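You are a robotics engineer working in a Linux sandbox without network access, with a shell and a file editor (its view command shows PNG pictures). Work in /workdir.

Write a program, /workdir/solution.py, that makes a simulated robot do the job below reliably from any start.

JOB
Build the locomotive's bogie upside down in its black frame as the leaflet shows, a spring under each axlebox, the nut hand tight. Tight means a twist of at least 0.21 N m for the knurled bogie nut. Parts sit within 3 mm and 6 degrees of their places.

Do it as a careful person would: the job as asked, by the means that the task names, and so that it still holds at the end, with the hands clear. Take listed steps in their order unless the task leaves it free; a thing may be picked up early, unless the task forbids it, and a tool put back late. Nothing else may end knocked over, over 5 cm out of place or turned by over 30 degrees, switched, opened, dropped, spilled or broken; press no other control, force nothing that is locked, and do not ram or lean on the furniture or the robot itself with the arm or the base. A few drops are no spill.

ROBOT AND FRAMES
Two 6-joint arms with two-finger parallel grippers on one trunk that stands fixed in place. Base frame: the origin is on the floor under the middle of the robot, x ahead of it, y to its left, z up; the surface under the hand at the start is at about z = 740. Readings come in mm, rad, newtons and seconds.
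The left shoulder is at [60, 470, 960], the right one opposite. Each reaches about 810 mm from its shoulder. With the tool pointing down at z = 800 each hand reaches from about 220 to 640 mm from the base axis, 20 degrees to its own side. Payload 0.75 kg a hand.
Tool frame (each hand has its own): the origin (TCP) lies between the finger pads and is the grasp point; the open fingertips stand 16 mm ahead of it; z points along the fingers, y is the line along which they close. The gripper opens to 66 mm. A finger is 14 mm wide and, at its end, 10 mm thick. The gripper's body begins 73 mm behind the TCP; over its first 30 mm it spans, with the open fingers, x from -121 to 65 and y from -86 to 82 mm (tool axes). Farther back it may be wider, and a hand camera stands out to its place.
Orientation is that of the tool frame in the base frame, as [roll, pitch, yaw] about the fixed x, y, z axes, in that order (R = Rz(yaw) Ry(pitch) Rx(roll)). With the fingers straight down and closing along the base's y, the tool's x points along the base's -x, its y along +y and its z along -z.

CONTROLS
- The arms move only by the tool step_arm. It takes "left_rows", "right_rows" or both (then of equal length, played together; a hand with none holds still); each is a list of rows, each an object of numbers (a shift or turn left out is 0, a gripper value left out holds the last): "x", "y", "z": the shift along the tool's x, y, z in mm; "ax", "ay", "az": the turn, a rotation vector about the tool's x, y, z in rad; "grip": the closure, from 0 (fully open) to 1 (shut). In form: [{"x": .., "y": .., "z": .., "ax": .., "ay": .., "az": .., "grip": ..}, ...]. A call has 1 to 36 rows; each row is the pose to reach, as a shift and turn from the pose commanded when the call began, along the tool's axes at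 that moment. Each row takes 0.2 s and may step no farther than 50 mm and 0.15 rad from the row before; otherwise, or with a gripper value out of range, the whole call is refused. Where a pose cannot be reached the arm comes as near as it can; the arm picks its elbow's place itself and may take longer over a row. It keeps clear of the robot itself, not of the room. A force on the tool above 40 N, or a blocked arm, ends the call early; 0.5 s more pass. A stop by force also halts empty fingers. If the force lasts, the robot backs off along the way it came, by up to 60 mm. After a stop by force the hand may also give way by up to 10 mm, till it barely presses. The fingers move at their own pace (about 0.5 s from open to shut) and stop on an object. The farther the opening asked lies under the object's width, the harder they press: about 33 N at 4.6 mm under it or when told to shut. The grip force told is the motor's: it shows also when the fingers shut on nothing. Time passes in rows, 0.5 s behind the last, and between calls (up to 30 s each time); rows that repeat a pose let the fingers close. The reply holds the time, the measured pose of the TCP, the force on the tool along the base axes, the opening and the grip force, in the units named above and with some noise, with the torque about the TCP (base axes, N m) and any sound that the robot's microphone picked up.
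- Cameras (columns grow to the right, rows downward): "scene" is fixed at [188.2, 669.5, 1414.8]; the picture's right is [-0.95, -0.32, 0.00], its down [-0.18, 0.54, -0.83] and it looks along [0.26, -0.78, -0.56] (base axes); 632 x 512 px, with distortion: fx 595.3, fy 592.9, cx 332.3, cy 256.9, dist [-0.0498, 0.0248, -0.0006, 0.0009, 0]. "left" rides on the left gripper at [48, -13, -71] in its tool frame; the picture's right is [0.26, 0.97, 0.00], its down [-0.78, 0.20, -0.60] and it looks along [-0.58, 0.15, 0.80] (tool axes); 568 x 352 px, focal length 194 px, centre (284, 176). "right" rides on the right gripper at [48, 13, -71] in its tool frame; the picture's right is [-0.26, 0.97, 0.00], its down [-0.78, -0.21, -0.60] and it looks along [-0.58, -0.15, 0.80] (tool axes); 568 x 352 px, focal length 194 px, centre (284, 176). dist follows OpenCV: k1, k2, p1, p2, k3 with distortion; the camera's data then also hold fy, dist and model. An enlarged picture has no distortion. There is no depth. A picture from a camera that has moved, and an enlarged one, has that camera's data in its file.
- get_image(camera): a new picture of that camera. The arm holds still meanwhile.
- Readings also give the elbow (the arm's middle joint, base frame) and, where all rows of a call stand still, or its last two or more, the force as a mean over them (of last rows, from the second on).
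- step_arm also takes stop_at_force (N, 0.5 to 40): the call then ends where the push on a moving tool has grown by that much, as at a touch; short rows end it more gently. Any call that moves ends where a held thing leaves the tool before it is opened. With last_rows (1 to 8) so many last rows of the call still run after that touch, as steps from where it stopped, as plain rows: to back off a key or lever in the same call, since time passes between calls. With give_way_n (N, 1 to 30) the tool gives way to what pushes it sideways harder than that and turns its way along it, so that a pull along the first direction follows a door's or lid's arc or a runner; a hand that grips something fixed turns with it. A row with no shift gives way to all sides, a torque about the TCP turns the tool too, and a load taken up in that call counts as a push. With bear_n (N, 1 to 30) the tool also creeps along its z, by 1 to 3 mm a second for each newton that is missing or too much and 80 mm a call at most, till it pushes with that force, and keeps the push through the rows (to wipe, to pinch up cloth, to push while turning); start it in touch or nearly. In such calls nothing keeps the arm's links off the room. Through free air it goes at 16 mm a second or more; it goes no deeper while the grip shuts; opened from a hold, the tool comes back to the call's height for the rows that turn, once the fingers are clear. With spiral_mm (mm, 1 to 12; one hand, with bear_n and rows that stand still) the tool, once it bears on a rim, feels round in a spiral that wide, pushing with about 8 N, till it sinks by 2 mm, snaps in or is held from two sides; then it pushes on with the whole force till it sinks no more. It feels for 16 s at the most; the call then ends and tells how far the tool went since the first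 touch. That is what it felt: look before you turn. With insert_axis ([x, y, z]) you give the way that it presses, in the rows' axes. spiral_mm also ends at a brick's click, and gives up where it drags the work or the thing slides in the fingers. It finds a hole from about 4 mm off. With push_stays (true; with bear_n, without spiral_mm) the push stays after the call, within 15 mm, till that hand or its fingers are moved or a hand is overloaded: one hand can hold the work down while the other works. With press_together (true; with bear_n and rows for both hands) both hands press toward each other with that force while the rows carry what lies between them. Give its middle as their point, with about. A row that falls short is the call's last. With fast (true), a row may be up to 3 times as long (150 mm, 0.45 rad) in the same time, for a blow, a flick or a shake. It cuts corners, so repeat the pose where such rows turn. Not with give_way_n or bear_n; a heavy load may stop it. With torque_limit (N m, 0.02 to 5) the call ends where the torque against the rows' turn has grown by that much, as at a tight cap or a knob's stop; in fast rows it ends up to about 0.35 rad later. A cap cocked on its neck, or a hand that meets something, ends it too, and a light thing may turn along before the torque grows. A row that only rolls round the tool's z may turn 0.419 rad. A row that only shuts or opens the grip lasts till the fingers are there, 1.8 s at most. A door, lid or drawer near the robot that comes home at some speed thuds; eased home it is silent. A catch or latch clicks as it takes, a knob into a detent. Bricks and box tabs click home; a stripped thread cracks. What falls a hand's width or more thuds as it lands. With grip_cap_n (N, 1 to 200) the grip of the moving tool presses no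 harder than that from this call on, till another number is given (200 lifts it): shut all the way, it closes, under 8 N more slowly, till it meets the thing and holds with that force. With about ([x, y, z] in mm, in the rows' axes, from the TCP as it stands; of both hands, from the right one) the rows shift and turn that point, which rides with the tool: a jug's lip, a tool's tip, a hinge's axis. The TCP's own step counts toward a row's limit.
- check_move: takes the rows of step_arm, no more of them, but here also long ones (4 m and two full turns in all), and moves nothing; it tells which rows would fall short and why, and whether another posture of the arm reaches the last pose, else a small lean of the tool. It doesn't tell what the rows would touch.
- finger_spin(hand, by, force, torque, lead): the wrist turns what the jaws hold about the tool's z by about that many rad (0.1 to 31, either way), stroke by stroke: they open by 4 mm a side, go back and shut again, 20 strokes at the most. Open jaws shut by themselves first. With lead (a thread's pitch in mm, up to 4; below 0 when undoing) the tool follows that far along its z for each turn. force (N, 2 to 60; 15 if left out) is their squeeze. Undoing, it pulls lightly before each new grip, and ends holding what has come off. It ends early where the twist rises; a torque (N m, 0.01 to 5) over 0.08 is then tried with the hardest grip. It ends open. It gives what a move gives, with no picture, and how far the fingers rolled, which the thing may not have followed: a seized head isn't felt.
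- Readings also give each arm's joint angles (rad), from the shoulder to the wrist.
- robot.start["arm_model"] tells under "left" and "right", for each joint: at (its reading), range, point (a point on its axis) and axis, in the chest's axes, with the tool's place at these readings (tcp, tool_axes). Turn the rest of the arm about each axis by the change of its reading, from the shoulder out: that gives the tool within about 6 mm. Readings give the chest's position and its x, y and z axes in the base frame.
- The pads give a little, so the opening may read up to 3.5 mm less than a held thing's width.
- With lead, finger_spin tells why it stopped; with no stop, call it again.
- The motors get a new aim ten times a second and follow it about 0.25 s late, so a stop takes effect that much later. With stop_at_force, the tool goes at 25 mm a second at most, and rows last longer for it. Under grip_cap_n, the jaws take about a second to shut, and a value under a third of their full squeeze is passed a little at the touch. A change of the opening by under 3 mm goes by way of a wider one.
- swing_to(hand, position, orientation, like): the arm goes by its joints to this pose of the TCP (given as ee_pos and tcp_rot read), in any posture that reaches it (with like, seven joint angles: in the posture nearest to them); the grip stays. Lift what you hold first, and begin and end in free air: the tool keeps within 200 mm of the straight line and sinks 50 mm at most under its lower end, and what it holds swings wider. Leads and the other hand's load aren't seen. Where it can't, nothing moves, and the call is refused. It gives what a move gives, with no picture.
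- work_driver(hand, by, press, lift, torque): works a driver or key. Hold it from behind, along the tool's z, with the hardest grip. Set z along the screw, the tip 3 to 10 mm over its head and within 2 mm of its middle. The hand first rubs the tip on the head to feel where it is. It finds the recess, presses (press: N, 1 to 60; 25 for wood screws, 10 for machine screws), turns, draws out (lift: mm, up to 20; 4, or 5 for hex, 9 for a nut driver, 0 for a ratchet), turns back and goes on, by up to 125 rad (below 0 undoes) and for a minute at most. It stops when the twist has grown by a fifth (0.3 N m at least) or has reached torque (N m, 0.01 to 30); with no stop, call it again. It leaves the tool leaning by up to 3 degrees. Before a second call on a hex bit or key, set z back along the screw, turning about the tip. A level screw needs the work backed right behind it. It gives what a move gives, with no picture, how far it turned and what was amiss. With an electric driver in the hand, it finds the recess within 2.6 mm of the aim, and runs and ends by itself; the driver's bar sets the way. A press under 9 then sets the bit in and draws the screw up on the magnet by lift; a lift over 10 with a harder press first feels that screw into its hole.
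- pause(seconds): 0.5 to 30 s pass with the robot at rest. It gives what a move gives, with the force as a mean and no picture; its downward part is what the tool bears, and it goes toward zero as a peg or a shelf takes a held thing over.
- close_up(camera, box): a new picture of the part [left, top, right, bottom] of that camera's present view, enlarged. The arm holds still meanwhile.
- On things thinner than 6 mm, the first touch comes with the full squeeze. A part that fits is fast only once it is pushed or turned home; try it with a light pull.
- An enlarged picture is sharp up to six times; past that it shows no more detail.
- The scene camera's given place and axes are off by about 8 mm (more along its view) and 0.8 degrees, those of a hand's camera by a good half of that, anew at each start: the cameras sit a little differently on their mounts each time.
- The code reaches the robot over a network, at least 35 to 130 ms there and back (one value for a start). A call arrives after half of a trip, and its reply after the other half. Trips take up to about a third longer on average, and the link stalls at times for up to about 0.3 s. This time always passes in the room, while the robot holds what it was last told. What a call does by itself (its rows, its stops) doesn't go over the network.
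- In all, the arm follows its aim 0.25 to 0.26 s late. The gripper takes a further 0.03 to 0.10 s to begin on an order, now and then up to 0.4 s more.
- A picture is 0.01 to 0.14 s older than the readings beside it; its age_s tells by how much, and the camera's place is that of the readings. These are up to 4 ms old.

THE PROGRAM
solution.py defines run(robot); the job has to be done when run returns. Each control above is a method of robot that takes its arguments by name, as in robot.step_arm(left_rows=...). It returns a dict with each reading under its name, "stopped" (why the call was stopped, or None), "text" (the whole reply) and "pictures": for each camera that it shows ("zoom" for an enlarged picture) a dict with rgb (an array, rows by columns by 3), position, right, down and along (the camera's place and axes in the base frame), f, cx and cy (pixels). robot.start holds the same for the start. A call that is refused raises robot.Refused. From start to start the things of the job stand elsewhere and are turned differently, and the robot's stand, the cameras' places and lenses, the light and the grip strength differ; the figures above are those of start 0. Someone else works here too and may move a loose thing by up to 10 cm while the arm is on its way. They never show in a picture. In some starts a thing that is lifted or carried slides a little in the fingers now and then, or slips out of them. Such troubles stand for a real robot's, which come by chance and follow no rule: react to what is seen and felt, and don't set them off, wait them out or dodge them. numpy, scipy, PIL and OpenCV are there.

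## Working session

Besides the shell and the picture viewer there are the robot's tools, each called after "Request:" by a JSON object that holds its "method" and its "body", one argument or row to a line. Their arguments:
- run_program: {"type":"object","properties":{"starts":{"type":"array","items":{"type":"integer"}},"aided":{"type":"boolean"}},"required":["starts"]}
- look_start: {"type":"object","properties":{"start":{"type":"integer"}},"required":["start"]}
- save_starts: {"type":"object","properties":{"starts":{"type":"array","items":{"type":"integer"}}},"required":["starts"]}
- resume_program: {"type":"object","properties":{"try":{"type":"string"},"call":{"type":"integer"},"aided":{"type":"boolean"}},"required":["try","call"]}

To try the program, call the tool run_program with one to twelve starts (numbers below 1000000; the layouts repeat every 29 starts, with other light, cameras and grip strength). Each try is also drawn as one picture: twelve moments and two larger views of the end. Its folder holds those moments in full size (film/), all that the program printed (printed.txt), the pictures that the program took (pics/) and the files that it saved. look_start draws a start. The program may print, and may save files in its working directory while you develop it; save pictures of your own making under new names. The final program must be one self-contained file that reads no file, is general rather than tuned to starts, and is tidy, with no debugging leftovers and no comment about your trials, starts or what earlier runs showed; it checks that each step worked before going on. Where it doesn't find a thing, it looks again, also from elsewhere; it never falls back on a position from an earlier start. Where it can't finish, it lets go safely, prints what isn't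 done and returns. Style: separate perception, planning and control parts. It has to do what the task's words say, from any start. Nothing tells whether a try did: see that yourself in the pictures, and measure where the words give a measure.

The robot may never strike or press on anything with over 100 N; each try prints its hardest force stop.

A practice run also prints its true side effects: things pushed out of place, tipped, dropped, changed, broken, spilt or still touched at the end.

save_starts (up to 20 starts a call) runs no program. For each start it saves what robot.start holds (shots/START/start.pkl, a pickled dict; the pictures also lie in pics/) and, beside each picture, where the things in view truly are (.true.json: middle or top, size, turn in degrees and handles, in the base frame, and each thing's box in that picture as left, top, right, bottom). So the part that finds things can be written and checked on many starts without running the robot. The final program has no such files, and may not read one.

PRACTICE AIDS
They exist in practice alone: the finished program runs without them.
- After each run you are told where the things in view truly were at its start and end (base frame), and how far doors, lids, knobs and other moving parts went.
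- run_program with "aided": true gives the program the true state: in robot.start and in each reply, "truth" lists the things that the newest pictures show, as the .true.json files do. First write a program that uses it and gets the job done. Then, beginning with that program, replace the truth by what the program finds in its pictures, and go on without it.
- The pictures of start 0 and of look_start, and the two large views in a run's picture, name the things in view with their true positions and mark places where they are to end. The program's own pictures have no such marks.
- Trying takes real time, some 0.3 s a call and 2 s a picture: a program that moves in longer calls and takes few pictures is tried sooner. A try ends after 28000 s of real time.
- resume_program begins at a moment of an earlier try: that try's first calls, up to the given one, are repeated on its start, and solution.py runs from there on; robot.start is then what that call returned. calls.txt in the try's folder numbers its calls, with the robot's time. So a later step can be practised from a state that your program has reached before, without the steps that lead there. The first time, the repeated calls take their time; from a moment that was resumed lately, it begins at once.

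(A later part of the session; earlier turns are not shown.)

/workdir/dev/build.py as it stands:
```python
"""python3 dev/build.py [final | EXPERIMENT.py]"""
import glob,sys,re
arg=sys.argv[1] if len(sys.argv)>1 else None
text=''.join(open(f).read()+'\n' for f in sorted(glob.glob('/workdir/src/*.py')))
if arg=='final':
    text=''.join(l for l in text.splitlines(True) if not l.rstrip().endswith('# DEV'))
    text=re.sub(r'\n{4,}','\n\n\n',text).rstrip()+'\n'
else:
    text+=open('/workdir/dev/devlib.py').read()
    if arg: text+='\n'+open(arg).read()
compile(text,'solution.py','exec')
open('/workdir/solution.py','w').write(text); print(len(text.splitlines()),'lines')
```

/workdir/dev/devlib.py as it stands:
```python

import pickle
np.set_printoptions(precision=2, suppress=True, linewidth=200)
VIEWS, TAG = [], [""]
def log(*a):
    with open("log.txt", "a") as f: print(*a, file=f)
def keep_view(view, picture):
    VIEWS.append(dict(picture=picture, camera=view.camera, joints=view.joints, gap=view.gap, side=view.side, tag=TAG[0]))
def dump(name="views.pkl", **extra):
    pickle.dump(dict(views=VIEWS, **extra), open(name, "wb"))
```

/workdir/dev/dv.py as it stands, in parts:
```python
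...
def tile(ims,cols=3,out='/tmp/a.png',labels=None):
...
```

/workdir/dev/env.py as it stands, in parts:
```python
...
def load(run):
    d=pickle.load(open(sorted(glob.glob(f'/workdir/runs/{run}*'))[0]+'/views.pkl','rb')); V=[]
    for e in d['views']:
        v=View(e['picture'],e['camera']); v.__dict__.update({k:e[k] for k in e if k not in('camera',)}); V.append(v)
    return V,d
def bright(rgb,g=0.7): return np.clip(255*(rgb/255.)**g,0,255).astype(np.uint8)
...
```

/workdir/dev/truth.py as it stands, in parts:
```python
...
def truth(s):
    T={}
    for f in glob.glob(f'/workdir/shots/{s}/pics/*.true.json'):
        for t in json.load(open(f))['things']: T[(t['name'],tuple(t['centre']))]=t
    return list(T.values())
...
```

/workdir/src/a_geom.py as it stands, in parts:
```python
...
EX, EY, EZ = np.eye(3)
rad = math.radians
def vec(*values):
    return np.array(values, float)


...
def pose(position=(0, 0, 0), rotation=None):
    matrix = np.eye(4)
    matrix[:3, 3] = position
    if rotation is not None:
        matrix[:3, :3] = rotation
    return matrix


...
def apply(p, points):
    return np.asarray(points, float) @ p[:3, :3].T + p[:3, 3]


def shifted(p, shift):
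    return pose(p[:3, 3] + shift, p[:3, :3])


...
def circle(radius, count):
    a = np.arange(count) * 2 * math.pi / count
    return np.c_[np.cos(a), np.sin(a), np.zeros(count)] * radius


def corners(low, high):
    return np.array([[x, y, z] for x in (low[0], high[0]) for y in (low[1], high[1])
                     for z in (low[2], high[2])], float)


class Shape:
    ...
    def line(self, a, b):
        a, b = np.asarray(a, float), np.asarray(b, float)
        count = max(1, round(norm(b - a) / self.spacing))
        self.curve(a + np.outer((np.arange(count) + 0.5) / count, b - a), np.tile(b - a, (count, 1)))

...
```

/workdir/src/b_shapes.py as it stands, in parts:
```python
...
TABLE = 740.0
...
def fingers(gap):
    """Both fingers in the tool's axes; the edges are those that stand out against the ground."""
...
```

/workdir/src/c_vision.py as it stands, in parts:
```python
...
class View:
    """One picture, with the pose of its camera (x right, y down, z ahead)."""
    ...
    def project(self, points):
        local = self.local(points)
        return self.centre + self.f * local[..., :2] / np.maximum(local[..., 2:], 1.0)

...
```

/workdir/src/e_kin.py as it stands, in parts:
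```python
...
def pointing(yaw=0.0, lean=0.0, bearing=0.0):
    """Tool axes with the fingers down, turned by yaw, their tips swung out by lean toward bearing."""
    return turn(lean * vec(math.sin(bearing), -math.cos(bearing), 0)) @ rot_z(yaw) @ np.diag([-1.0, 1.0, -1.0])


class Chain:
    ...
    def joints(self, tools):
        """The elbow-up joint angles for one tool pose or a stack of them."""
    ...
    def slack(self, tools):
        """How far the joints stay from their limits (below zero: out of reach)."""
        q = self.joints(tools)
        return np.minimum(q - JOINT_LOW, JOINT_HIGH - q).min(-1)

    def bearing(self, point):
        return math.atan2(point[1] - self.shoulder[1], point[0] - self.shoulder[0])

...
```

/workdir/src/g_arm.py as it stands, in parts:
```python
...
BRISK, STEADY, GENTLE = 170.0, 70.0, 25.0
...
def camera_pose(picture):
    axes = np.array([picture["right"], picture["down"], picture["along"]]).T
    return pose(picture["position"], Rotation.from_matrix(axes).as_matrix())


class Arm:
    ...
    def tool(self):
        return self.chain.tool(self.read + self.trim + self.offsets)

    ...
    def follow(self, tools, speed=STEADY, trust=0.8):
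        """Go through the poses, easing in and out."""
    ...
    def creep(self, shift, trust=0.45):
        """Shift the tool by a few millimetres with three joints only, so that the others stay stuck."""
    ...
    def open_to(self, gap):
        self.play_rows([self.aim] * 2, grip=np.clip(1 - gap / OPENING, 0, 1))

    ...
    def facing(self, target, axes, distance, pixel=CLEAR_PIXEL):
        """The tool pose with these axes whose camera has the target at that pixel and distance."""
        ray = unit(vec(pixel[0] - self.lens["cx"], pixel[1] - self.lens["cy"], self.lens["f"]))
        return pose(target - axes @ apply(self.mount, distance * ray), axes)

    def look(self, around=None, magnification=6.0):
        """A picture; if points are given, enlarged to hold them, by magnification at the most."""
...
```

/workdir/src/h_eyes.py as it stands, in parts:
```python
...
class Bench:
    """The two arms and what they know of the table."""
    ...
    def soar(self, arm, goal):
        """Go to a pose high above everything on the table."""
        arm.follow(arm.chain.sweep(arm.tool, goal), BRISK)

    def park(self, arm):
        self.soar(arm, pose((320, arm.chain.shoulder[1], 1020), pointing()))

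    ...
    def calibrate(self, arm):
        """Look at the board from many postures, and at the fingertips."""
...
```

```bash
cd /workdir && grep -v '^rows' runs/015_start0/log.txt; tail -12 runs/015_start0/log.txt; tail -5 runs/015_start0/calls.txt | cut -c1-400
```

```text
board left 0.5834703545707233 0.6905159768225454 257 [424.71  37.   746.31]
  view 0.6936411074417358 184 [-0.71  0.46  1.35 -0.23  1.12 -2.22]
  view 0.7308937856550661 284 [-1.19  0.16  1.74  0.47  0.96 -1.94]
  view 0.7030752480308766 207 [-0.82  0.8   0.71 -0.03  1.59 -1.87]
  fingers 0.9592952819360756
  view 0.9126342645924342 276 [-0.31  0.15  1.98 -0.94  0.86 -1.86]
  view 0.7350903222177906 240 [-0.84  0.42  1.44 -0.03  1.    0.19]
  view 0.7962598834302375 282 [-0.31  0.13  2.02 -0.94  0.85  1.82]
  view 0.9443645936566964 185 [-0.85  0.16  1.99 -0.02  0.44  2.29]
  view 0.8920163788625912 184 [-0.85  0.82  0.71 -0.02  1.6   2.28]
[1.95 4.85 1.83 2.15 0.83 1.72 1.19 2.48 0.44 1.1 ] [[ 0.    0.49 -0.67  1.72  1.49  0.19 -2.39 -2.74  8.66  0.16 -0.02  0.01]
 [-0.    0.   -0.   -0.    0.   -0.   -0.    0.    0.   -0.   -0.   -0.  ]] {'board': array([437.35,  48.48,   0.01])}
board right 0.5846490147236431 0.7619235369336609 243 [445.71  39.58 737.83]
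  view 0.9009292363683988 197 [ 1.19  0.56  1.37 -0.53  0.92 -2.26]
  view 0.7949976178721777 203 [ 1.08  0.82  0.54 -0.23  1.6  -2.11]
  view 0.7069232419652967 278 [ 0.52  0.35  1.72  0.81  0.86 -2.1 ]
  fingers 0.9670090936353645
  view 0.7338804899182548 257 [ 0.95  0.6   0.94 -0.05  1.35 -0.12]
  view 0.670185380349447 259 [ 0.96  0.23  1.68 -0.05  0.7   0.41]
  view 0.7416957149254226 239 [ 1.17  0.56  1.35 -0.53  0.92  1.91]
  view 0.8574696390255313 236 [ 1.09  0.83  0.51 -0.23  1.61  2.08]
  view 0.9152555881359956 267 [0.52 0.35 1.68 0.79 0.88 2.13]
[1.93 4.85 1.79 2.16 0.83 1.73 1.21 2.5  0.43 1.1  1.86 1.03 0.8  1.58 1.17 0.96 1.36 2.44 1.06 3.52] [[-0.26  0.49 -0.67  1.72  1.5   0.22 -2.39 -2.74  8.66  0.16 -0.02  0.01]
 [-0.65 -0.26  0.13  2.68  0.05  0.96  0.79  0.96 -2.04 -0.21 -0.65  0.32]] {'board': array([435.42,  46.79,   0.  ])}
touch 1 0 [8.12 4.79 2.47 1.77 1.57 1.37 1.27] 19.9
touch 1 25 [9.69 6.39 4.89 4.39 4.19 4.09 3.98] 20.0
rows right 9 None [ 399.77 -469.66  767.8 ] 20.0
rows right 2 None [ 399.   -469.67  764.69] 20.0
rows right 2 None [ 399.63 -469.21  761.39] 20.0
rows right 2 None [ 400.03 -469.14  759.89] 20.0
rows right 2 None [ 399.94 -469.14  759.39] 20.0
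rows right 2 None [ 400.04 -469.14  759.19] 20.0
rows right 2 None [ 400.04 -469.14  759.09] 20.0
rows right 2 None [ 400.13 -469.25  758.98] 20.0
touch 1 25 [9.69 6.39 4.89 4.39 4.19 4.09 3.98] 20.0
rows right 6 None [ 401.02 -471.01  808.07] 20.0
rows right 10 None [ 400.23 -468.06  861.84] 20.0
rows right 9 None [ 394.02 -466.44  778.3 ] 20.0
71 138.6 s step_arm
72 139.6 s step_arm
73 141.4 s step_arm
74 143.9 s step_arm
75 146.2 s step_arm
```

View /workdir/runs/015_start0/film.png

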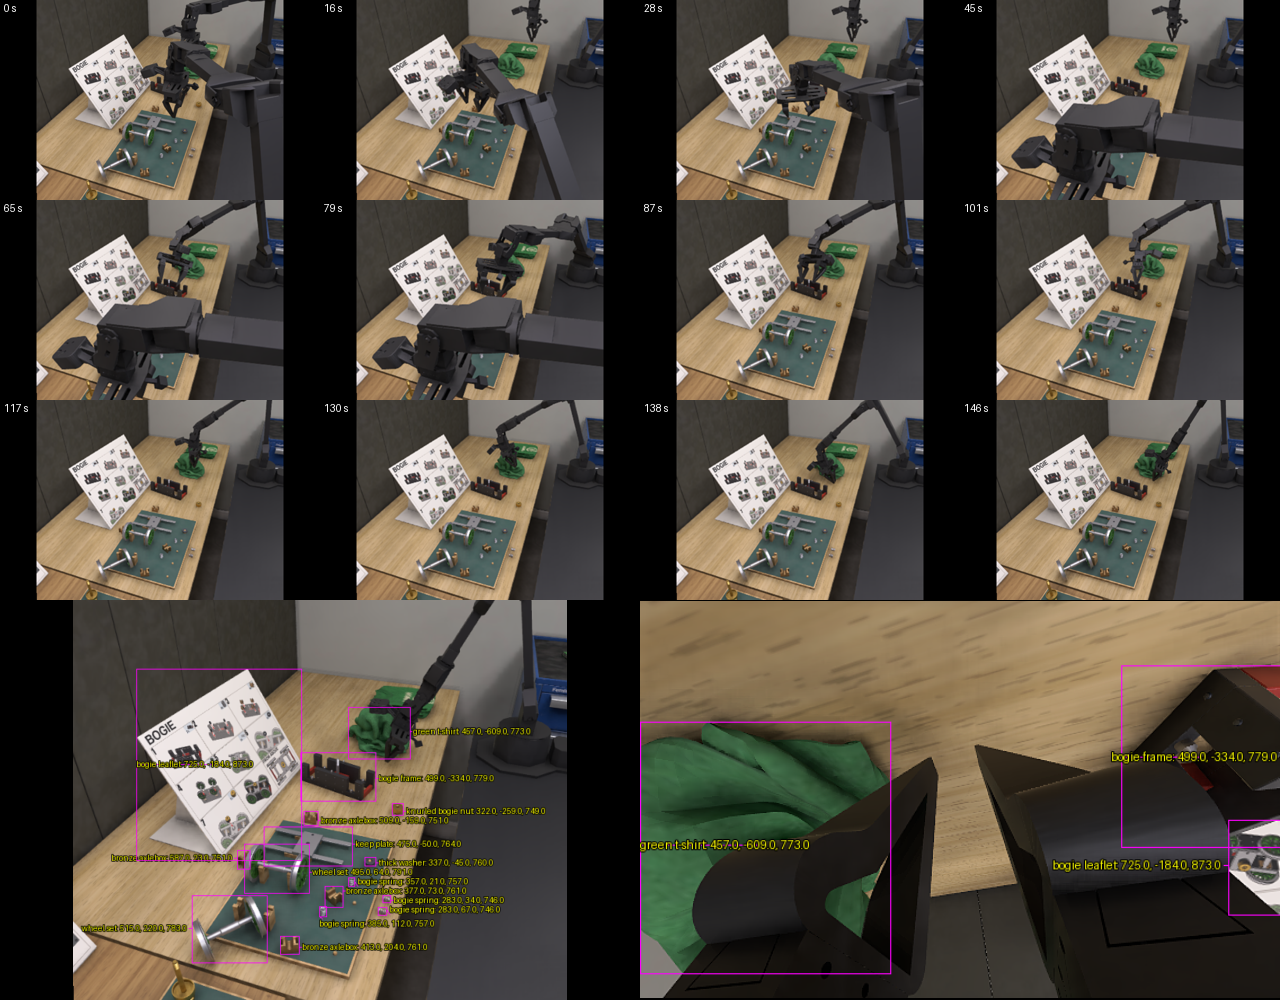

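```bash
cd /workdir && cat dev/dv.py | head -60; cat dev/plot.py; python3 - <<'E'
exec(open('/workdir/dev/env.py').read())
V,d=load('015'); S=d['S']; ims=[]
for T,p in S:
    v=View(p,camera_pose(p)); im=bright(v.rgb,0.5).copy()
    # grid in the tool plane most facing the camera
    a=T[:3,:3].T@v.camera[:3,2]; k=0 if abs(a[1])>abs(a[0]) else 1
    for u in range(-140,141,20):
        for z in range(-220,21,20):
            q=np.zeros(3); q[k]=u; q[2]=z; px=v.project(apply(T,q))
            cv2.circle(im,tuple(int(x) for x in px),2 if u and z else 3,(255,0,0) if u and z else ((0,255,0) if u>=0 else (0,0,255)),-1)
    cv2.putText(im,'axis %s'%'xy'[k],(5,15),0,0.6,(255,255,0)); ims.append(im); print(a,im.shape)
tile(ims,2)
E
```

```text
import pickle, sys, glob, os
from scipy.spatial import cKDTree
np.set_printoptions(precision=2, suppress=True, linewidth=200)
def cam_of(p): return pose(p['position'], Rotation.from_matrix(np.array([p['right'],p['down'],p['along']]).T).as_matrix())
def tool_of(l,h): return pose(l[h+'_ee_pos'], Rotation.from_euler('xyz',l[h+'_tcp_rot']).as_matrix())
def draw(view, items, scale=1, gain=1.0):
    im=cv2.resize(np.clip(255*(view.rgb/255.)**gain,0,255).astype(np.uint8),None,fx=scale,fy=scale,interpolation=cv2.INTER_CUBIC)
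    for shape,place in items:
        _,px,n=view.edges_of(shape,place)
        for u,v in (px+0.5)*scale-0.5: cv2.circle(im,(int(round(u*8)),int(round(v*8))),6,(0,255,0),-1,cv2.LINE_AA,3)
    return im
def tile(ims,cols=3,out='/tmp/a.png',labels=None):
    h=max(i.shape[0] for i in ims); w=max(i.shape[1] for i in ims)
    W=np.zeros((h*((len(ims)+cols-1)//cols),w*min(cols,len(ims)),3),np.uint8)
    for k,i in enumerate(ims):
        i=np.ascontiguousarray(i)
        if i.ndim==2: i=np.dstack([i]*3)
        if labels: cv2.putText(i,str(labels[k]),(3,14),0,0.45,(255,255,0),1)
        W[(k//cols)*h:(k//cols)*h+i.shape[0],(k%cols)*w:(k%cols)*w+i.shape[1]]=i
    cv2.imwrite(out,W[:,:,::-1])
def groups(run):
    L=pickle.load(open(glob.glob(f'/workdir/runs/{run}*')[0]+'/log.pkl','rb')); G=[]
    for i,(t,r,l,c) in enumerate(L):
        for k,p in r['pictures'].items():
            if G and G[-1]['l'] is not None and np.allclose(G[-1]['pics'][0]['position'],p['position'],atol=0.35) and G[-1]['l']['time_s']==l['time_s']: G[-1]['pics'].append(p)
            else: G.append(dict(tag=t,l=l,pics=[p],i=i,hand=k,cmd=c))
    return G
def fit_dims(make, P, free, obs, iters=6, prior=None, reach=(6,4,3,3,3,2,2,2), verbose=True, damp=1.0):
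    """obs: list of [views, pose]; refines poses in place and returns dims"""
    P=dict(P); prior=spread(20,0.2) if prior is None else prior
    for it in range(iters):
        S=make(**P); SS=[make(**{**P,k:P[k]+0.05}) for k in free]
        n=len(free); H=np.zeros((n+6*len(obs),)*2); g=np.zeros(len(H)); sc=[]
        for j,o in enumerate(obs):
            f=fit_edges(S,o[1],o[0],prior,reaches=(reach[it],)*2); o[1]=f.pose; sc.append(f.score)
            for v in o[0]:
                pts,px,nr=v.edges_of(S,o[1])
                if len(pts)<5: continue
                off,w=v.nearest_edges(px,nr,reach[it]); rate=v.pixel_rates(pts,nr)
                back=inverse(o[1]); loc=apply(back,pts); eye=apply(back,v.eye)
                p0,t0=S.outline(eye); t=t0[cKDTree(p0).query(loc)[1]]
                J=np.zeros((len(pts),len(H)))
                feat=lambda p,t: np.c_[p,3*t*t,3*t*np.roll(t,1,1)]
                for k,S2 in enumerate(SS):
                    p2,t2=S2.outline(eye); idx=cKDTree(feat(p2,t2)).query(feat(loc,t))[1]; d=p2[idx]-loc
                    d-=t*(d*t).sum(1,keepdims=True); d[np.linalg.norm(d,axis=1)>0.15]=0
                    J[:,k]=(rate*(d@o[1][:3,:3].T)).sum(1)/0.05
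                J[:,n+6*j:n+6*j+6]=np.c_[rate,np.cross(pts-o[1][:3,3],rate)]
                w=w/(1+(off/(0.5*reach[it]))**2)**2
                H+=(J*w[:,None]).T@J; g+=(J*w[:,None]).T@off
            H[n+6*j:n+6*j+6,n+6*j:n+6*j+6]+=prior
        H[:n,:n]+=np.eye(n)*damp
        d=np.linalg.solve(H,g)
        for k,key in enumerate(free): P[key]+=d[k]
        for j,o in enumerate(obs): o[1]=nudged(o[1],d[n+6*j:n+6*j+6])
    sd=np.sqrt(np.diag(np.linalg.inv(H)))
    if verbose: print('scores',np.array(sc)); print(', '.join('%s=%.2f(%.2f)'%(k,P[k],sd[i]) for i,k in enumerate(free)))
    return P
import numpy as np, cv2
def plot(series,w=560,h=300,title='',lines=True):
    """series: list of (x,y,colour)"""
    im=np.full((h,w,3),255,np.uint8)
    X=np.concatenate([np.asarray(s[0],float) for s in series]); Y=np.concatenate([np.asarray(s[1],float) for s in series])
    x0,x1,y0,y1=X.min(),X.max()+1e-9,Y.min(),Y.max()+1e-9
    P=lambda x,y:(int(35+(x-x0)/(x1-x0)*(w-45)),int(h-20-(y-y0)/(y1-y0)*(h-40)))
    def ticks(a,b):
        s=10**np.floor(np.log10((b-a)/3)); s*=5 if (b-a)/s>20 else 2 if (b-a)/s>10 else 1
        return np.arange(np.ceil(a/s)*s,b,s)
    for t in ticks(y0,y1): cv2.line(im,P(x0,t),P(x1,t),(225,225,225)); cv2.putText(im,'%g'%round(t,4),(0,P(x0,t)[1]+4),0,0.35,(0,0,0))
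    for t in ticks(x0,x1): cv2.line(im,P(t,y0),P(t,y1),(225,225,225)); cv2.putText(im,'%g'%round(t,4),(P(t,y0)[0]-8,h-4),0,0.35,(0,0,0))
    for x,y,c in series:
        p=[P(a,b) for a,b in zip(x,y)]
        if lines: cv2.polylines(im,[np.array(p)],False,c,1,cv2.LINE_AA)
        for q in p: cv2.circle(im,q,2,c,-1)
    cv2.putText(im,title,(40,12),0,0.45,(0,0,0)); return im
[-0.   -1.   -0.01] (511, 632, 3)
[-1.    0.01  0.  ] (511, 632, 3)
[-0.02  1.    0.  ] (511, 632, 3)
[1. 0. 0.] (511, 632, 3)
```

View /tmp/a.png

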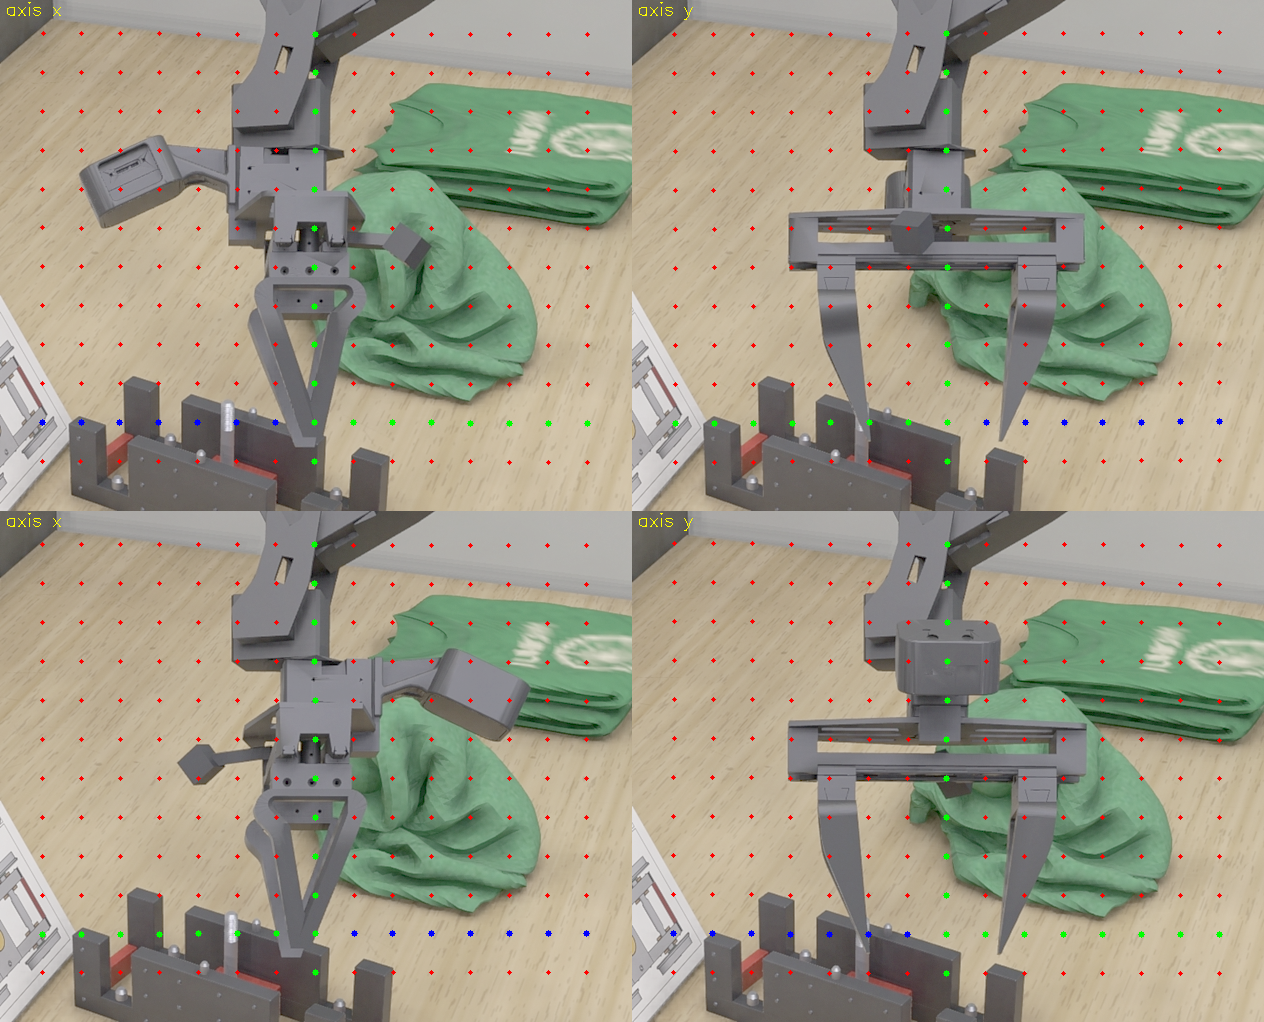

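```bash
cd /workdir && cat > dev/e_tip.py <<'E'
def run(robot):
    b=Bench(robot); L,R=b.left,b.right; S=[]
    try:
        b.park(L); b.calibrate(R)
        R.open_to(20)
        P=(360,-430)
        for yaw,lean,bear in ((0,0,0),(90,25,90),(-90,25,90),(0,25,90),(0,25,-90),(90,25,-90),(-90,25,-90),(-90,42,-90),(90,42,90),(0,38,90),(0,12,90),(0,12,-90),(90,12,90),(-90,12,90),(0,0,0)):
            Rr=pointing(rad(yaw),rad(lean),rad(bear)); g=pose((*P,800),Rr)
            low=(fingers(20).vertices@Rr.T)[:,2].min(); g2=pose((*P,TABLE-low),Rr)
            if R.chain.slack(g2)<0.0: log('skip',yaw,lean,bear,R.chain.joints(g2)); continue
            b.soar(R,shifted(g,EZ*90)); g=g2
            R.follow(line(R.tool,shifted(g,EZ*14)),STEADY); zs=[]
            for k in range(12):
                z=R.tool[2,3]; t=g[:3,3]-R.tool[:3,3]; t[2]=-2; R.creep(t*[.5,.5,1] if k<3 else t*[0,0,1],trust=0.45 if k<3 else 1); zs.append(R.tool[2,3]-g[2,3])
                if len(zs)>4 and zs[-4]-zs[-1]<0.8: break
            log('touch',yaw,lean,bear,'down in tool',-R.tool[2,:3],'h %.2f'%(R.tool[2,3]-TABLE),np.array(zs),R.gap)
            R.sag=vec(0,-0.005,0,0,0,0)
            R.follow(line(R.tool,shifted(g,EZ*110)),STEADY)
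    finally: dump(S=S,cal=b.calibration.values,things=b.calibration.things)
E
python3 dev/build.py dev/e_tip.py
```

```text
957 lines
```

Request:
{"method": "run_program", "body": {
  "starts": [0],
  "aided": true
}}

```text
start 0: the program crashed; ended at 271 s after 169 calls; force stops 1, the hardest at 40 N; side effects: none; picture: runs/016_start0/film.png
truly, at the start (base frame, mm): bogie frame middle [499.0, -334.0, 779.0], turned -14.0 degrees; bogie spring middle [357.0, 21.0, 757.0], turned 173.0 degrees; bronze axlebox middle [377.0, 73.0, 761.0], turned -30.0 degrees; bogie spring middle [283.0, 34.0, 746.0], turned -90.0 degrees; bronze axlebox middle [509.0, -159.0, 751.0], turned 3.0 degrees; bogie spring middle [385.0, 112.0, 757.0], turned -91.0 degrees; bronze axlebox middle [587.0, 23.0, 751.0], turned -115.0 degrees; bogie spring middle [283.0, 67.0, 746.0], turned -90.0 degrees; bronze axlebox middle [413.0, 204.0, 761.0], turned 25.0 degrees; wheel set middle [515.0, 220.0, 783.0], turned 138.0 degrees; wheel set middle [495.0, 64.0, 791.0], turned -90.0 degrees; keep plate middle [475.0, -50.0, 764.0], turned 0.0 degrees; thick washer middle [337.0, -45.0, 760.0], turned -90.0 degrees; knurled bogie nut middle [322.0, -259.0, 749.0], turned 37.0 degrees; bogie parts board middle [437.0, 44.0, 766.0], turned -90.0 degrees; whistle disc middle [459.0, 343.0, 758.0], turned -90.0 degrees
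truly, at the end (base frame, mm): bogie frame middle [499.0, -334.0, 779.0], turned -14.0 degrees; bogie spring middle [357.0, 21.0, 757.0], turned 173.0 degrees; bronze axlebox middle [377.0, 73.0, 761.0], turned -30.0 degrees; bogie spring middle [283.0, 34.0, 746.0], turned -90.0 degrees; bogie spring middle [385.0, 112.0, 757.0], turned -91.0 degrees; bronze axlebox middle [587.0, 23.0, 751.0], turned -115.0 degrees; bogie spring middle [283.0, 67.0, 746.0], turned -90.0 degrees; bronze axlebox middle [413.0, 204.0, 761.0], turned 25.0 degrees; wheel set middle [515.0, 220.0, 783.0], turned 138.0 degrees; wheel set middle [495.0, 64.0, 791.0], turned -90.0 degrees; keep plate middle [475.0, -50.0, 764.0], turned 0.0 degrees; thick washer middle [337.0, -45.0, 760.0], turned -90.0 degrees; green t-shirt middle [457.0, -609.0, 773.0]; valve bonnet middle [463.0, 465.0, 768.0], turned -90.0 degrees; pivot pin middle [460.0, 530.0, 761.0], turned -90.0 degrees; copper washer middle [463.0, 400.0, 759.0], turned -90.0 degrees
Traceback (most recent call last):
  File "solution.py", line 952, in run
    z=R.tool[2,3]; t=g[:3,3]-R.tool[:3,3]; t[2]=-2; R.creep(t*[.5,.5,1] if k<3 else t*[0,0,1],trust=0.45 if k<3 else 1); zs.append(R.tool[2,3]-g[2,3])
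                                                    ~~~~~~~^^^^^^^^^^^^^^^^^^^^^^^^^^^^^^^^^^^^^^^^^^^^^^^^^^^^^^^^^^^^
  File "solution.py", line 814, in creep
    self.drive([self.read + step * k / count for k in range(1, count + 1)], trust)
    ~~~~~~~~~~^^^^^^^^^^^^^^^^^^^^^^^^^^^^^^^^^^^^^^^^^^^^^^^^^^^^^^^^^^^^^^^^^^^^
  File "solution.py", line 793, in drive
    self.play_rows(aims)
    ~~~~~~~~~~~~~~^^^^^^
  File "solution.py", line 774, in play_rows
    raise Trouble(self.reply["stopped"] or short[0])
<run_path>.Trouble: stopped in row 2 (right hand): the force on the tool passed its limit at 40 N (the readings are from after the stop); the commanded pose is now the measured one
```

```bash
cd /workdir && grep -v '^rows' runs/016_start0/log.txt | tail -20
```

```text
  fingers 0.9613429492081759
  view 0.7205801839107654 258 [ 0.96  0.6   0.94 -0.05  1.34 -0.11]
  view 0.6863986457491175 261 [ 0.97  0.22  1.69 -0.05  0.71  0.43]
  view 0.7447144177838457 241 [ 1.18  0.56  1.36 -0.54  0.92  1.93]
  view 0.8534568689863743 235 [ 1.09  0.83  0.52 -0.23  1.6   2.1 ]
  view 0.9130312241034845 264 [0.53 0.34 1.69 0.79 0.87 2.15]
[1.63 0.71 1.35 1.58 1.09 1.06 1.47 2.43 1.49 3.61] [[ 0.    0.    0.    0.    0.    0.    0.    0.    0.    0.    0.    0.  ]
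 [-0.   -0.19  0.05  2.68  0.06  0.87  0.8   0.96 -2.04 -0.21 -0.66  0.33]] {'board': array([429.89,  51.23,   0.01])}
touch 0 0 0 down in tool [-0.01 -0.    1.  ] h 16.80 [10.59  7.27  5.05  2.93  1.42  1.01  0.91  0.8 ] 20.0
touch 90 25 90 down in tool [0.4  0.   0.92] h 18.21 [12.27  9.6   7.66  6.42  3.26  1.52  0.49  0.49  0.39 -0.02] 21.3
touch -90 25 90 down in tool [-0.4   0.    0.91] h 18.23 [10.5   8.67  6.    3.65  3.35  3.34  3.23] 19.1
touch 0 25 90 down in tool [ 0.   -0.4   0.92] h 23.10 [9.98 7.73 5.47 4.35 4.14 3.83 3.61] 18.5
touch 0 25 -90 down in tool [-0.01  0.42  0.91] h 23.53 [13.68 11.69  8.9   6.82  4.63  4.43  4.24  4.04] 19.1
touch 90 25 -90 down in tool [-0.4  -0.    0.91] h 18.28 [9.72 7.05 5.37 3.68 3.47 3.37 3.28] 18.4
touch -90 25 -90 down in tool [0.4  0.   0.92] h 18.28 [10.17  7.2   5.4   3.61  2.83  0.84  0.64  0.54  0.05] 18.7
touch -90 42 -90 down in tool [ 0.65 -0.    0.76] h 17.76 [12.84 11.46  9.77  6.9   4.81  3.03  1.34  0.26  0.16  0.06 -0.04] 19.4
touch 90 42 90 down in tool [ 0.66 -0.01  0.76] h 17.34 [12.42 10.48  8.12  6.27  4.13  2.19  0.14 -0.06 -0.16 -0.46] 18.7
touch 0 38 90 down in tool [-0.  -0.6  0.8] h 24.89 [10.14  6.25  5.64  5.43  5.23  5.01] 17.4
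touch 0 12 90 down in tool [ 0.   -0.2   0.98] h 20.15 [10.49  8.38  6.03  3.9   2.47  2.36  2.26  2.04] 19.3
touch 0 12 -90 down in tool [-0.01  0.19  0.98] h 20.32 [8.99 7.59 5.99 3.88 2.51 2.21 2.01 2.22] 18.7
```

```bash
cd /workdir
cat dev/truth.py; python3 dev/truth.py | cut -c1-900; python3 -c "
import json;d=json.load(open('shots/3/pics/000_scene.true.json'));print(json.dumps(d)[:1500])"
```

```text
import json,glob
def truth(s):
    T={}
    for f in glob.glob(f'/workdir/shots/{s}/pics/*.true.json'):
        for t in json.load(open(f))['things']: T[(t['name'],tuple(t['centre']))]=t
    return list(T.values())
if __name__=='__main__':
    short={'bogie frame':'F','bogie spring':'s','bronze axlebox':'a','wheel set':'W','knurled bogie nut':'n','bogie parts board':'B'}
    for s in range(15):
        T=sorted(truth(s),key=lambda t:t['name'])
        print(s,' '.join('%s(%d,%d,%d%s)'%(short[t['name']],*t['centre'],(' y%d'%t['yaw'] if short[t['name']] in 'FW' else '')+(' t%d'%t['tilt'] if t['tilt'] and short[t['name']]!='W' else '')) for t in T if t['name'] in short))
0 F(499,-334,779 y-14) B(437,44,766) s(357,21,757) s(283,34,746 t90) s(385,112,757) s(283,67,746 t90) a(377,73,761) a(509,-159,751) a(587,23,751) a(413,204,761) n(322,-259,749) W(515,220,783 y138) W(495,64,791 y-90)
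1 F(538,-312,779 y-115) B(487,45,766) s(619,85,757 t6) s(346,20,747) s(525,-142,747) s(579,-166,747) a(397,54,761) a(450,248,749 t90) a(333,136,751) a(395,99,761) n(347,-176,749) W(545,170,791 y-90) W(545,65,791 y-90)
2 F(512,-227,779 y10) B(487,45,766) s(343,-9,747) s(341,114,747) s(345,199,746 t90) s(323,-105,747) a(400,175,761) a(642,153,751) a(427,104,761) a(317,238,751) n(479,-128,759) W(545,169,791 y-90) W(545,64,791 y-90)
3 F(393,-369,779 y-94) B(437,-5,766) s(261,-135,747) s(279,-59,747) s(511,-232,747) a(407,32,761) a(475,-166,761) a(568,-198,756 t21) a(290,179,751) n(378,-166,759) W(495,119,791 y-90) W(495,14,791 y-90)
4 F(405,-324,779 y-48) B(437,45,766) s(524,31,757) s(477,-148,746 t90) s(594,134,747) a(392,154,761) a(580,215,758 t29) a(293,90,757 t29) a(414,-143,758 t35) n(334,-171,749) W(476,268,779 y94) W(435,113,789 y-90)
5 F(458,-433,779 y80) B(437,-55,766) s(376,39,757) s(278,-268,747) s(368,105,757) s(394,-209,757) a(321,106,761) a(315,45,761) a(519,-252,751) a(399,-12,761) n(312,-334,749) W(547,140,779 y73) W(495,-36,791 y-90)
6 F(366,-264,779 y10) B(437,45,766) s(287,65,747) s(341,51,757) s(553,-188,747) s(382,24,757) a(294,143,758 t28) a(412,-165,749 t90) a(396,251,751) a(341,-173,751) n(278,21,749) W(536,194,783 y-172) W(495,64,791 y-90)
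7 F(491,-363,779 y-163) B(487,45,766) s(592,164,757) s(583,235,747) s(358,-157,747) s(442,255,747) a(405,247,751) a(341,-56,757 t24) a(354,216,761 t6) a(605,60,761) n(316,74,749) W(501,145,789 y-1) W(468,-219,779 y43)
8 F(515,-371,779 y162) B(487,45,766) s(373,241,746 t90) s(337,274,747) s(597,-130,757) s(501,-147,747) a(380,153,761) a(541,256,751) a(329,-45,751) a(325,63,751) n(580,-267,749) W(545,170,791 y-90) W(545,65,791 y-90)
9 F(573,-409,779 y-179) B(537,-5,766) s(504,120,757) s(391,-97,747) s(378,-197,747) s(493,-229,747) a(375,82,749 t90) a(555,81,761) a(475,-284,751) a(381,-155,751) n(476,28,759) W(631,209,779 y-100) W(595,15,791 y-90)
10 F(523,-347,779 y-12) B(487,45,766) s(514,219,757) s(379,62,757) s(326,95,747) s(413,-165,747) a(467,-126,761) a(447,199,761) a(477,-175,751) a(349,-168,751) n(342,-104,752 t49) W(598,220,783 y90) W(545,64,791 y-90)
11 F(499,-284,779 y-64) B(487,45,766) s(451,18,757) s(334,264,747) s(344,-110,746 t90) s(374,40,757) a(429,121,761) a(320,-148,751) a(331,11,751) a(494,240,756 t20) n(356,-233,749) W(545,169,791 y-90) W(545,64,791 y-90)
12 F(425,-239,779 y25) B(437,45,766) s(268,105,747) s(380,71,757) s(362,-126,757) s(579,-110,746 t90) a(451,201,761) a(588,16,751) a(405,-128,761) a(318,138,761) n(491,-152,754 t90) W(641,319,779 y-118) W(495,64,791 y-90)
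13 F(560,-377,779 y38) B(587,45,766) s(439,254,747) s(529,-117,757) s(518,90,757) s(684,-247,747) a(546,127,761) a(473,47,761) a(443,133,757 t26) a(486,-162,751) n(441,-115,750 t11) W(661,237,783 y67) W(645,65,791 y-90)
14 F(417,-207,779 y8) B(487,45,766) s(344,137,746 t90) s(389,112,757) s(562,232,747) a(389,210,761) a(569,-189,751) a(334,-25,751) a(336,236,751) n(327,66,749) W(545,169,791 y-90) W(545,64,791 y-90)
{"time_s": 0.0, "things": [{"name": "bogie frame", "centre": [393.0, -369.0, 779.0], "size": [184.0, 72.0, 78.0], "yaw": -94.0, "tilt": 0, "foot_top_z": [740.0, 818.0], "box": [296, 315, 420, 460]}, {"name": "bogie spring", "centre": [261.0, -135.0, 747.0], "size": [12.0, 12.0, 14.0], "yaw": 82.0, "tilt": 0, "foot_top_z": [740.0, 754.0], "box": [182, 315, 191, 327]}, {"name": "bronze axlebox", "centre": [407.0, 32.0, 761.0], "size": [30.0, 19.0, 22.0], "yaw": 99.0, "tilt": 0, "foot_top_z": [750.0, 772.0], "box": [223, 217, 243, 239]}, {"name": "bogie spring", "centre": [279.0, -59.0, 747.0], "size": [12.0, 12.0, 14.0], "yaw": -13.0, "tilt": 0, "foot_top_z": [740.0, 754.0], "box": [175, 282, 185, 293]}, {"name": "bronze axlebox", "centre": [475.0, -166.0, 761.0], "size": [30.0, 19.0, 22.0], "yaw": -131.0, "tilt": 0, "foot_top_z": [750.0, 772.0], "box": [320, 266, 336, 291]}, {"name": "bogie spring", "centre": [511.0, -232.0, 747.0], "size": [12.0, 12.0, 14.0], "yaw": 158.0, "tilt": 0, "foot_top_z": [740.0, 754.0], "box": [367, 297, 376, 308]}, {"name": "bronze axlebox", "centre": [568.0, -198.0, 756.0], "size": [30.0, 19.0, 22.0], "yaw": -121.0, "tilt": 21, "foot_top_z": [740.0, 773.0], "box": [383, 261, 399, 286]}, {"name": "bronze axlebox", "centre": [290.0, 179.0, 751.0], "size": [30.0, 19.0, 22.0], "yaw": -26.0, "tilt": 0, "foot_top_z": [740.0, 762.0], "box":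 [128, 202, 148, 220]}, {"name": "wheel set", "centre": [495.0, 119.0, 791.0], "size": [78.0, 106.0, 78.0], "yaw": -
```

```bash
cd /workdir && stat -c '%y %n' solution.py runs/016_start0/* | cut -c12-19,36- ; ls runs/016_start0/pics | wc -l; du -sh runs; df -h /workdir | tail -1; python3 - <<'E'
import json,glob
exec(open('dev/truth.py').read().split("if __name__")[0])
for s in range(15):
    T=truth(s); B=[t for t in T if t['name']=='bogie parts board'][0]['centre']
    print(s,[(t['name'][:14],[int(a-b) for a,b in zip(t['centre'],B[:2]+[740])],[int(x) for x in t['size']],t['yaw']) for t in T if t['name'].split()[0] not in ('bronze','wheel','knurled','keep','thick') and t['name'] not in('bogie frame','bogie spring','bogie parts board')] if s in (0,3,5,9,13) else '')
E
```

```text
10:49:18 solution.py
00:00:00 runs/016_start0/calls.txt
10:52:50 runs/016_start0/film
00:00:00 runs/016_start0/film.png
10:52:38 runs/016_start0/log.txt
10:50:13 runs/016_start0/pics
10:52:38 runs/016_start0/printed.txt
10:49:37 runs/016_start0/solution.py
10:52:38 runs/016_start0/views.pkl
28
403M	runs
/dev/vda        252G  1.8G   80G   3% /
0 [('whistle disc', [22, 299, 18], [28, 28, 16], -90.0)]
1 
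2 
3 [('whistle disc', [22, 298, 18], [28, 28, 16], -90.0), ('bogie leaflet', [288, -288, 133], [420, 193, 265], -95.0)]
4 
5 [('whistle disc', [22, 298, 18], [28, 28, 16], -90.0)]
6 
7 
8 
9 [('whistle disc', [22, 298, 18], [28, 28, 16], -90.0)]
10 
11 
12 
13 [('whistle disc', [22, 298, 18], [28, 28, 16], -90.0)]
14 
```

```bash
cd /workdir && cat > dev/e_survey.py <<'E'
def viewpoint(arm, target, distance, floor):
    side=np.sign(arm.chain.shoulder[1]); out=arm.chain.bearing(target)
    tools=np.array([arm.facing(target, pointing(side*rad(yaw), rad(lean), out+rad(aside)), distance)
        for yaw in (15,0,-15,-30) for lean in range(-10,50,5) for aside in (-30,0,30)])
    ok=(arm.chain.slack(tools)>0.03)&(tools[:,2,3]>floor)
    eyes=(tools@arm.mount)[:,:3,3]; slant=np.arccos((eyes[:,2]-target[2])/distance)
    cost=slant+0.25*np.abs((tools@arm.mount)[:,0,0])+10*~ok
    return tools[cost.argmin()]
def run(robot):
    b=Bench(robot); L,R=b.left,b.right; T={}
    gi=robot.get_image
    def get_image(**k):
        r=gi(**k)
        for t in r.get('truth',[]): T[(t['name'],tuple(t['centre']))]=t
        return r
    robot.get_image=get_image
    def tiles(arm,cells):
        for x,y in cells:
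            c=apply(b.board,(x,y,5)); b.soar(arm,viewpoint(arm,c,300,TABLE+165))
            TAG[0]='wide'; arm.look(); TAG[0]='tile'; arm.look(c+corners((-110,-135,0),(110,135,0)))
            for t in list(T.values()):
                p=vec(*t['centre'])
                if t['name'] in('bogie spring','bronze axlebox','knurled bogie nut','thick washer') and abs(p[0]-c[0])<=100 and abs(p[1]-c[1])<=125:
                    TAG[0]=t; arm.look(p)
    try:
        b.park(R); TAG[0]='cal'; b.calibrate(L); tiles(L,[(100,190),(-100,190)]); b.park(L); TAG[0]='cal'; b.calibrate(R)
        tiles(R,[(-100,-60),(100,-60),(100,-310),(-100,-310)])
    finally: dump(truth=list(T.values()),cal=b.calibration.values,things=b.calibration.things)
E
python3 dev/build.py dev/e_survey.py
```

```text
966 lines
```

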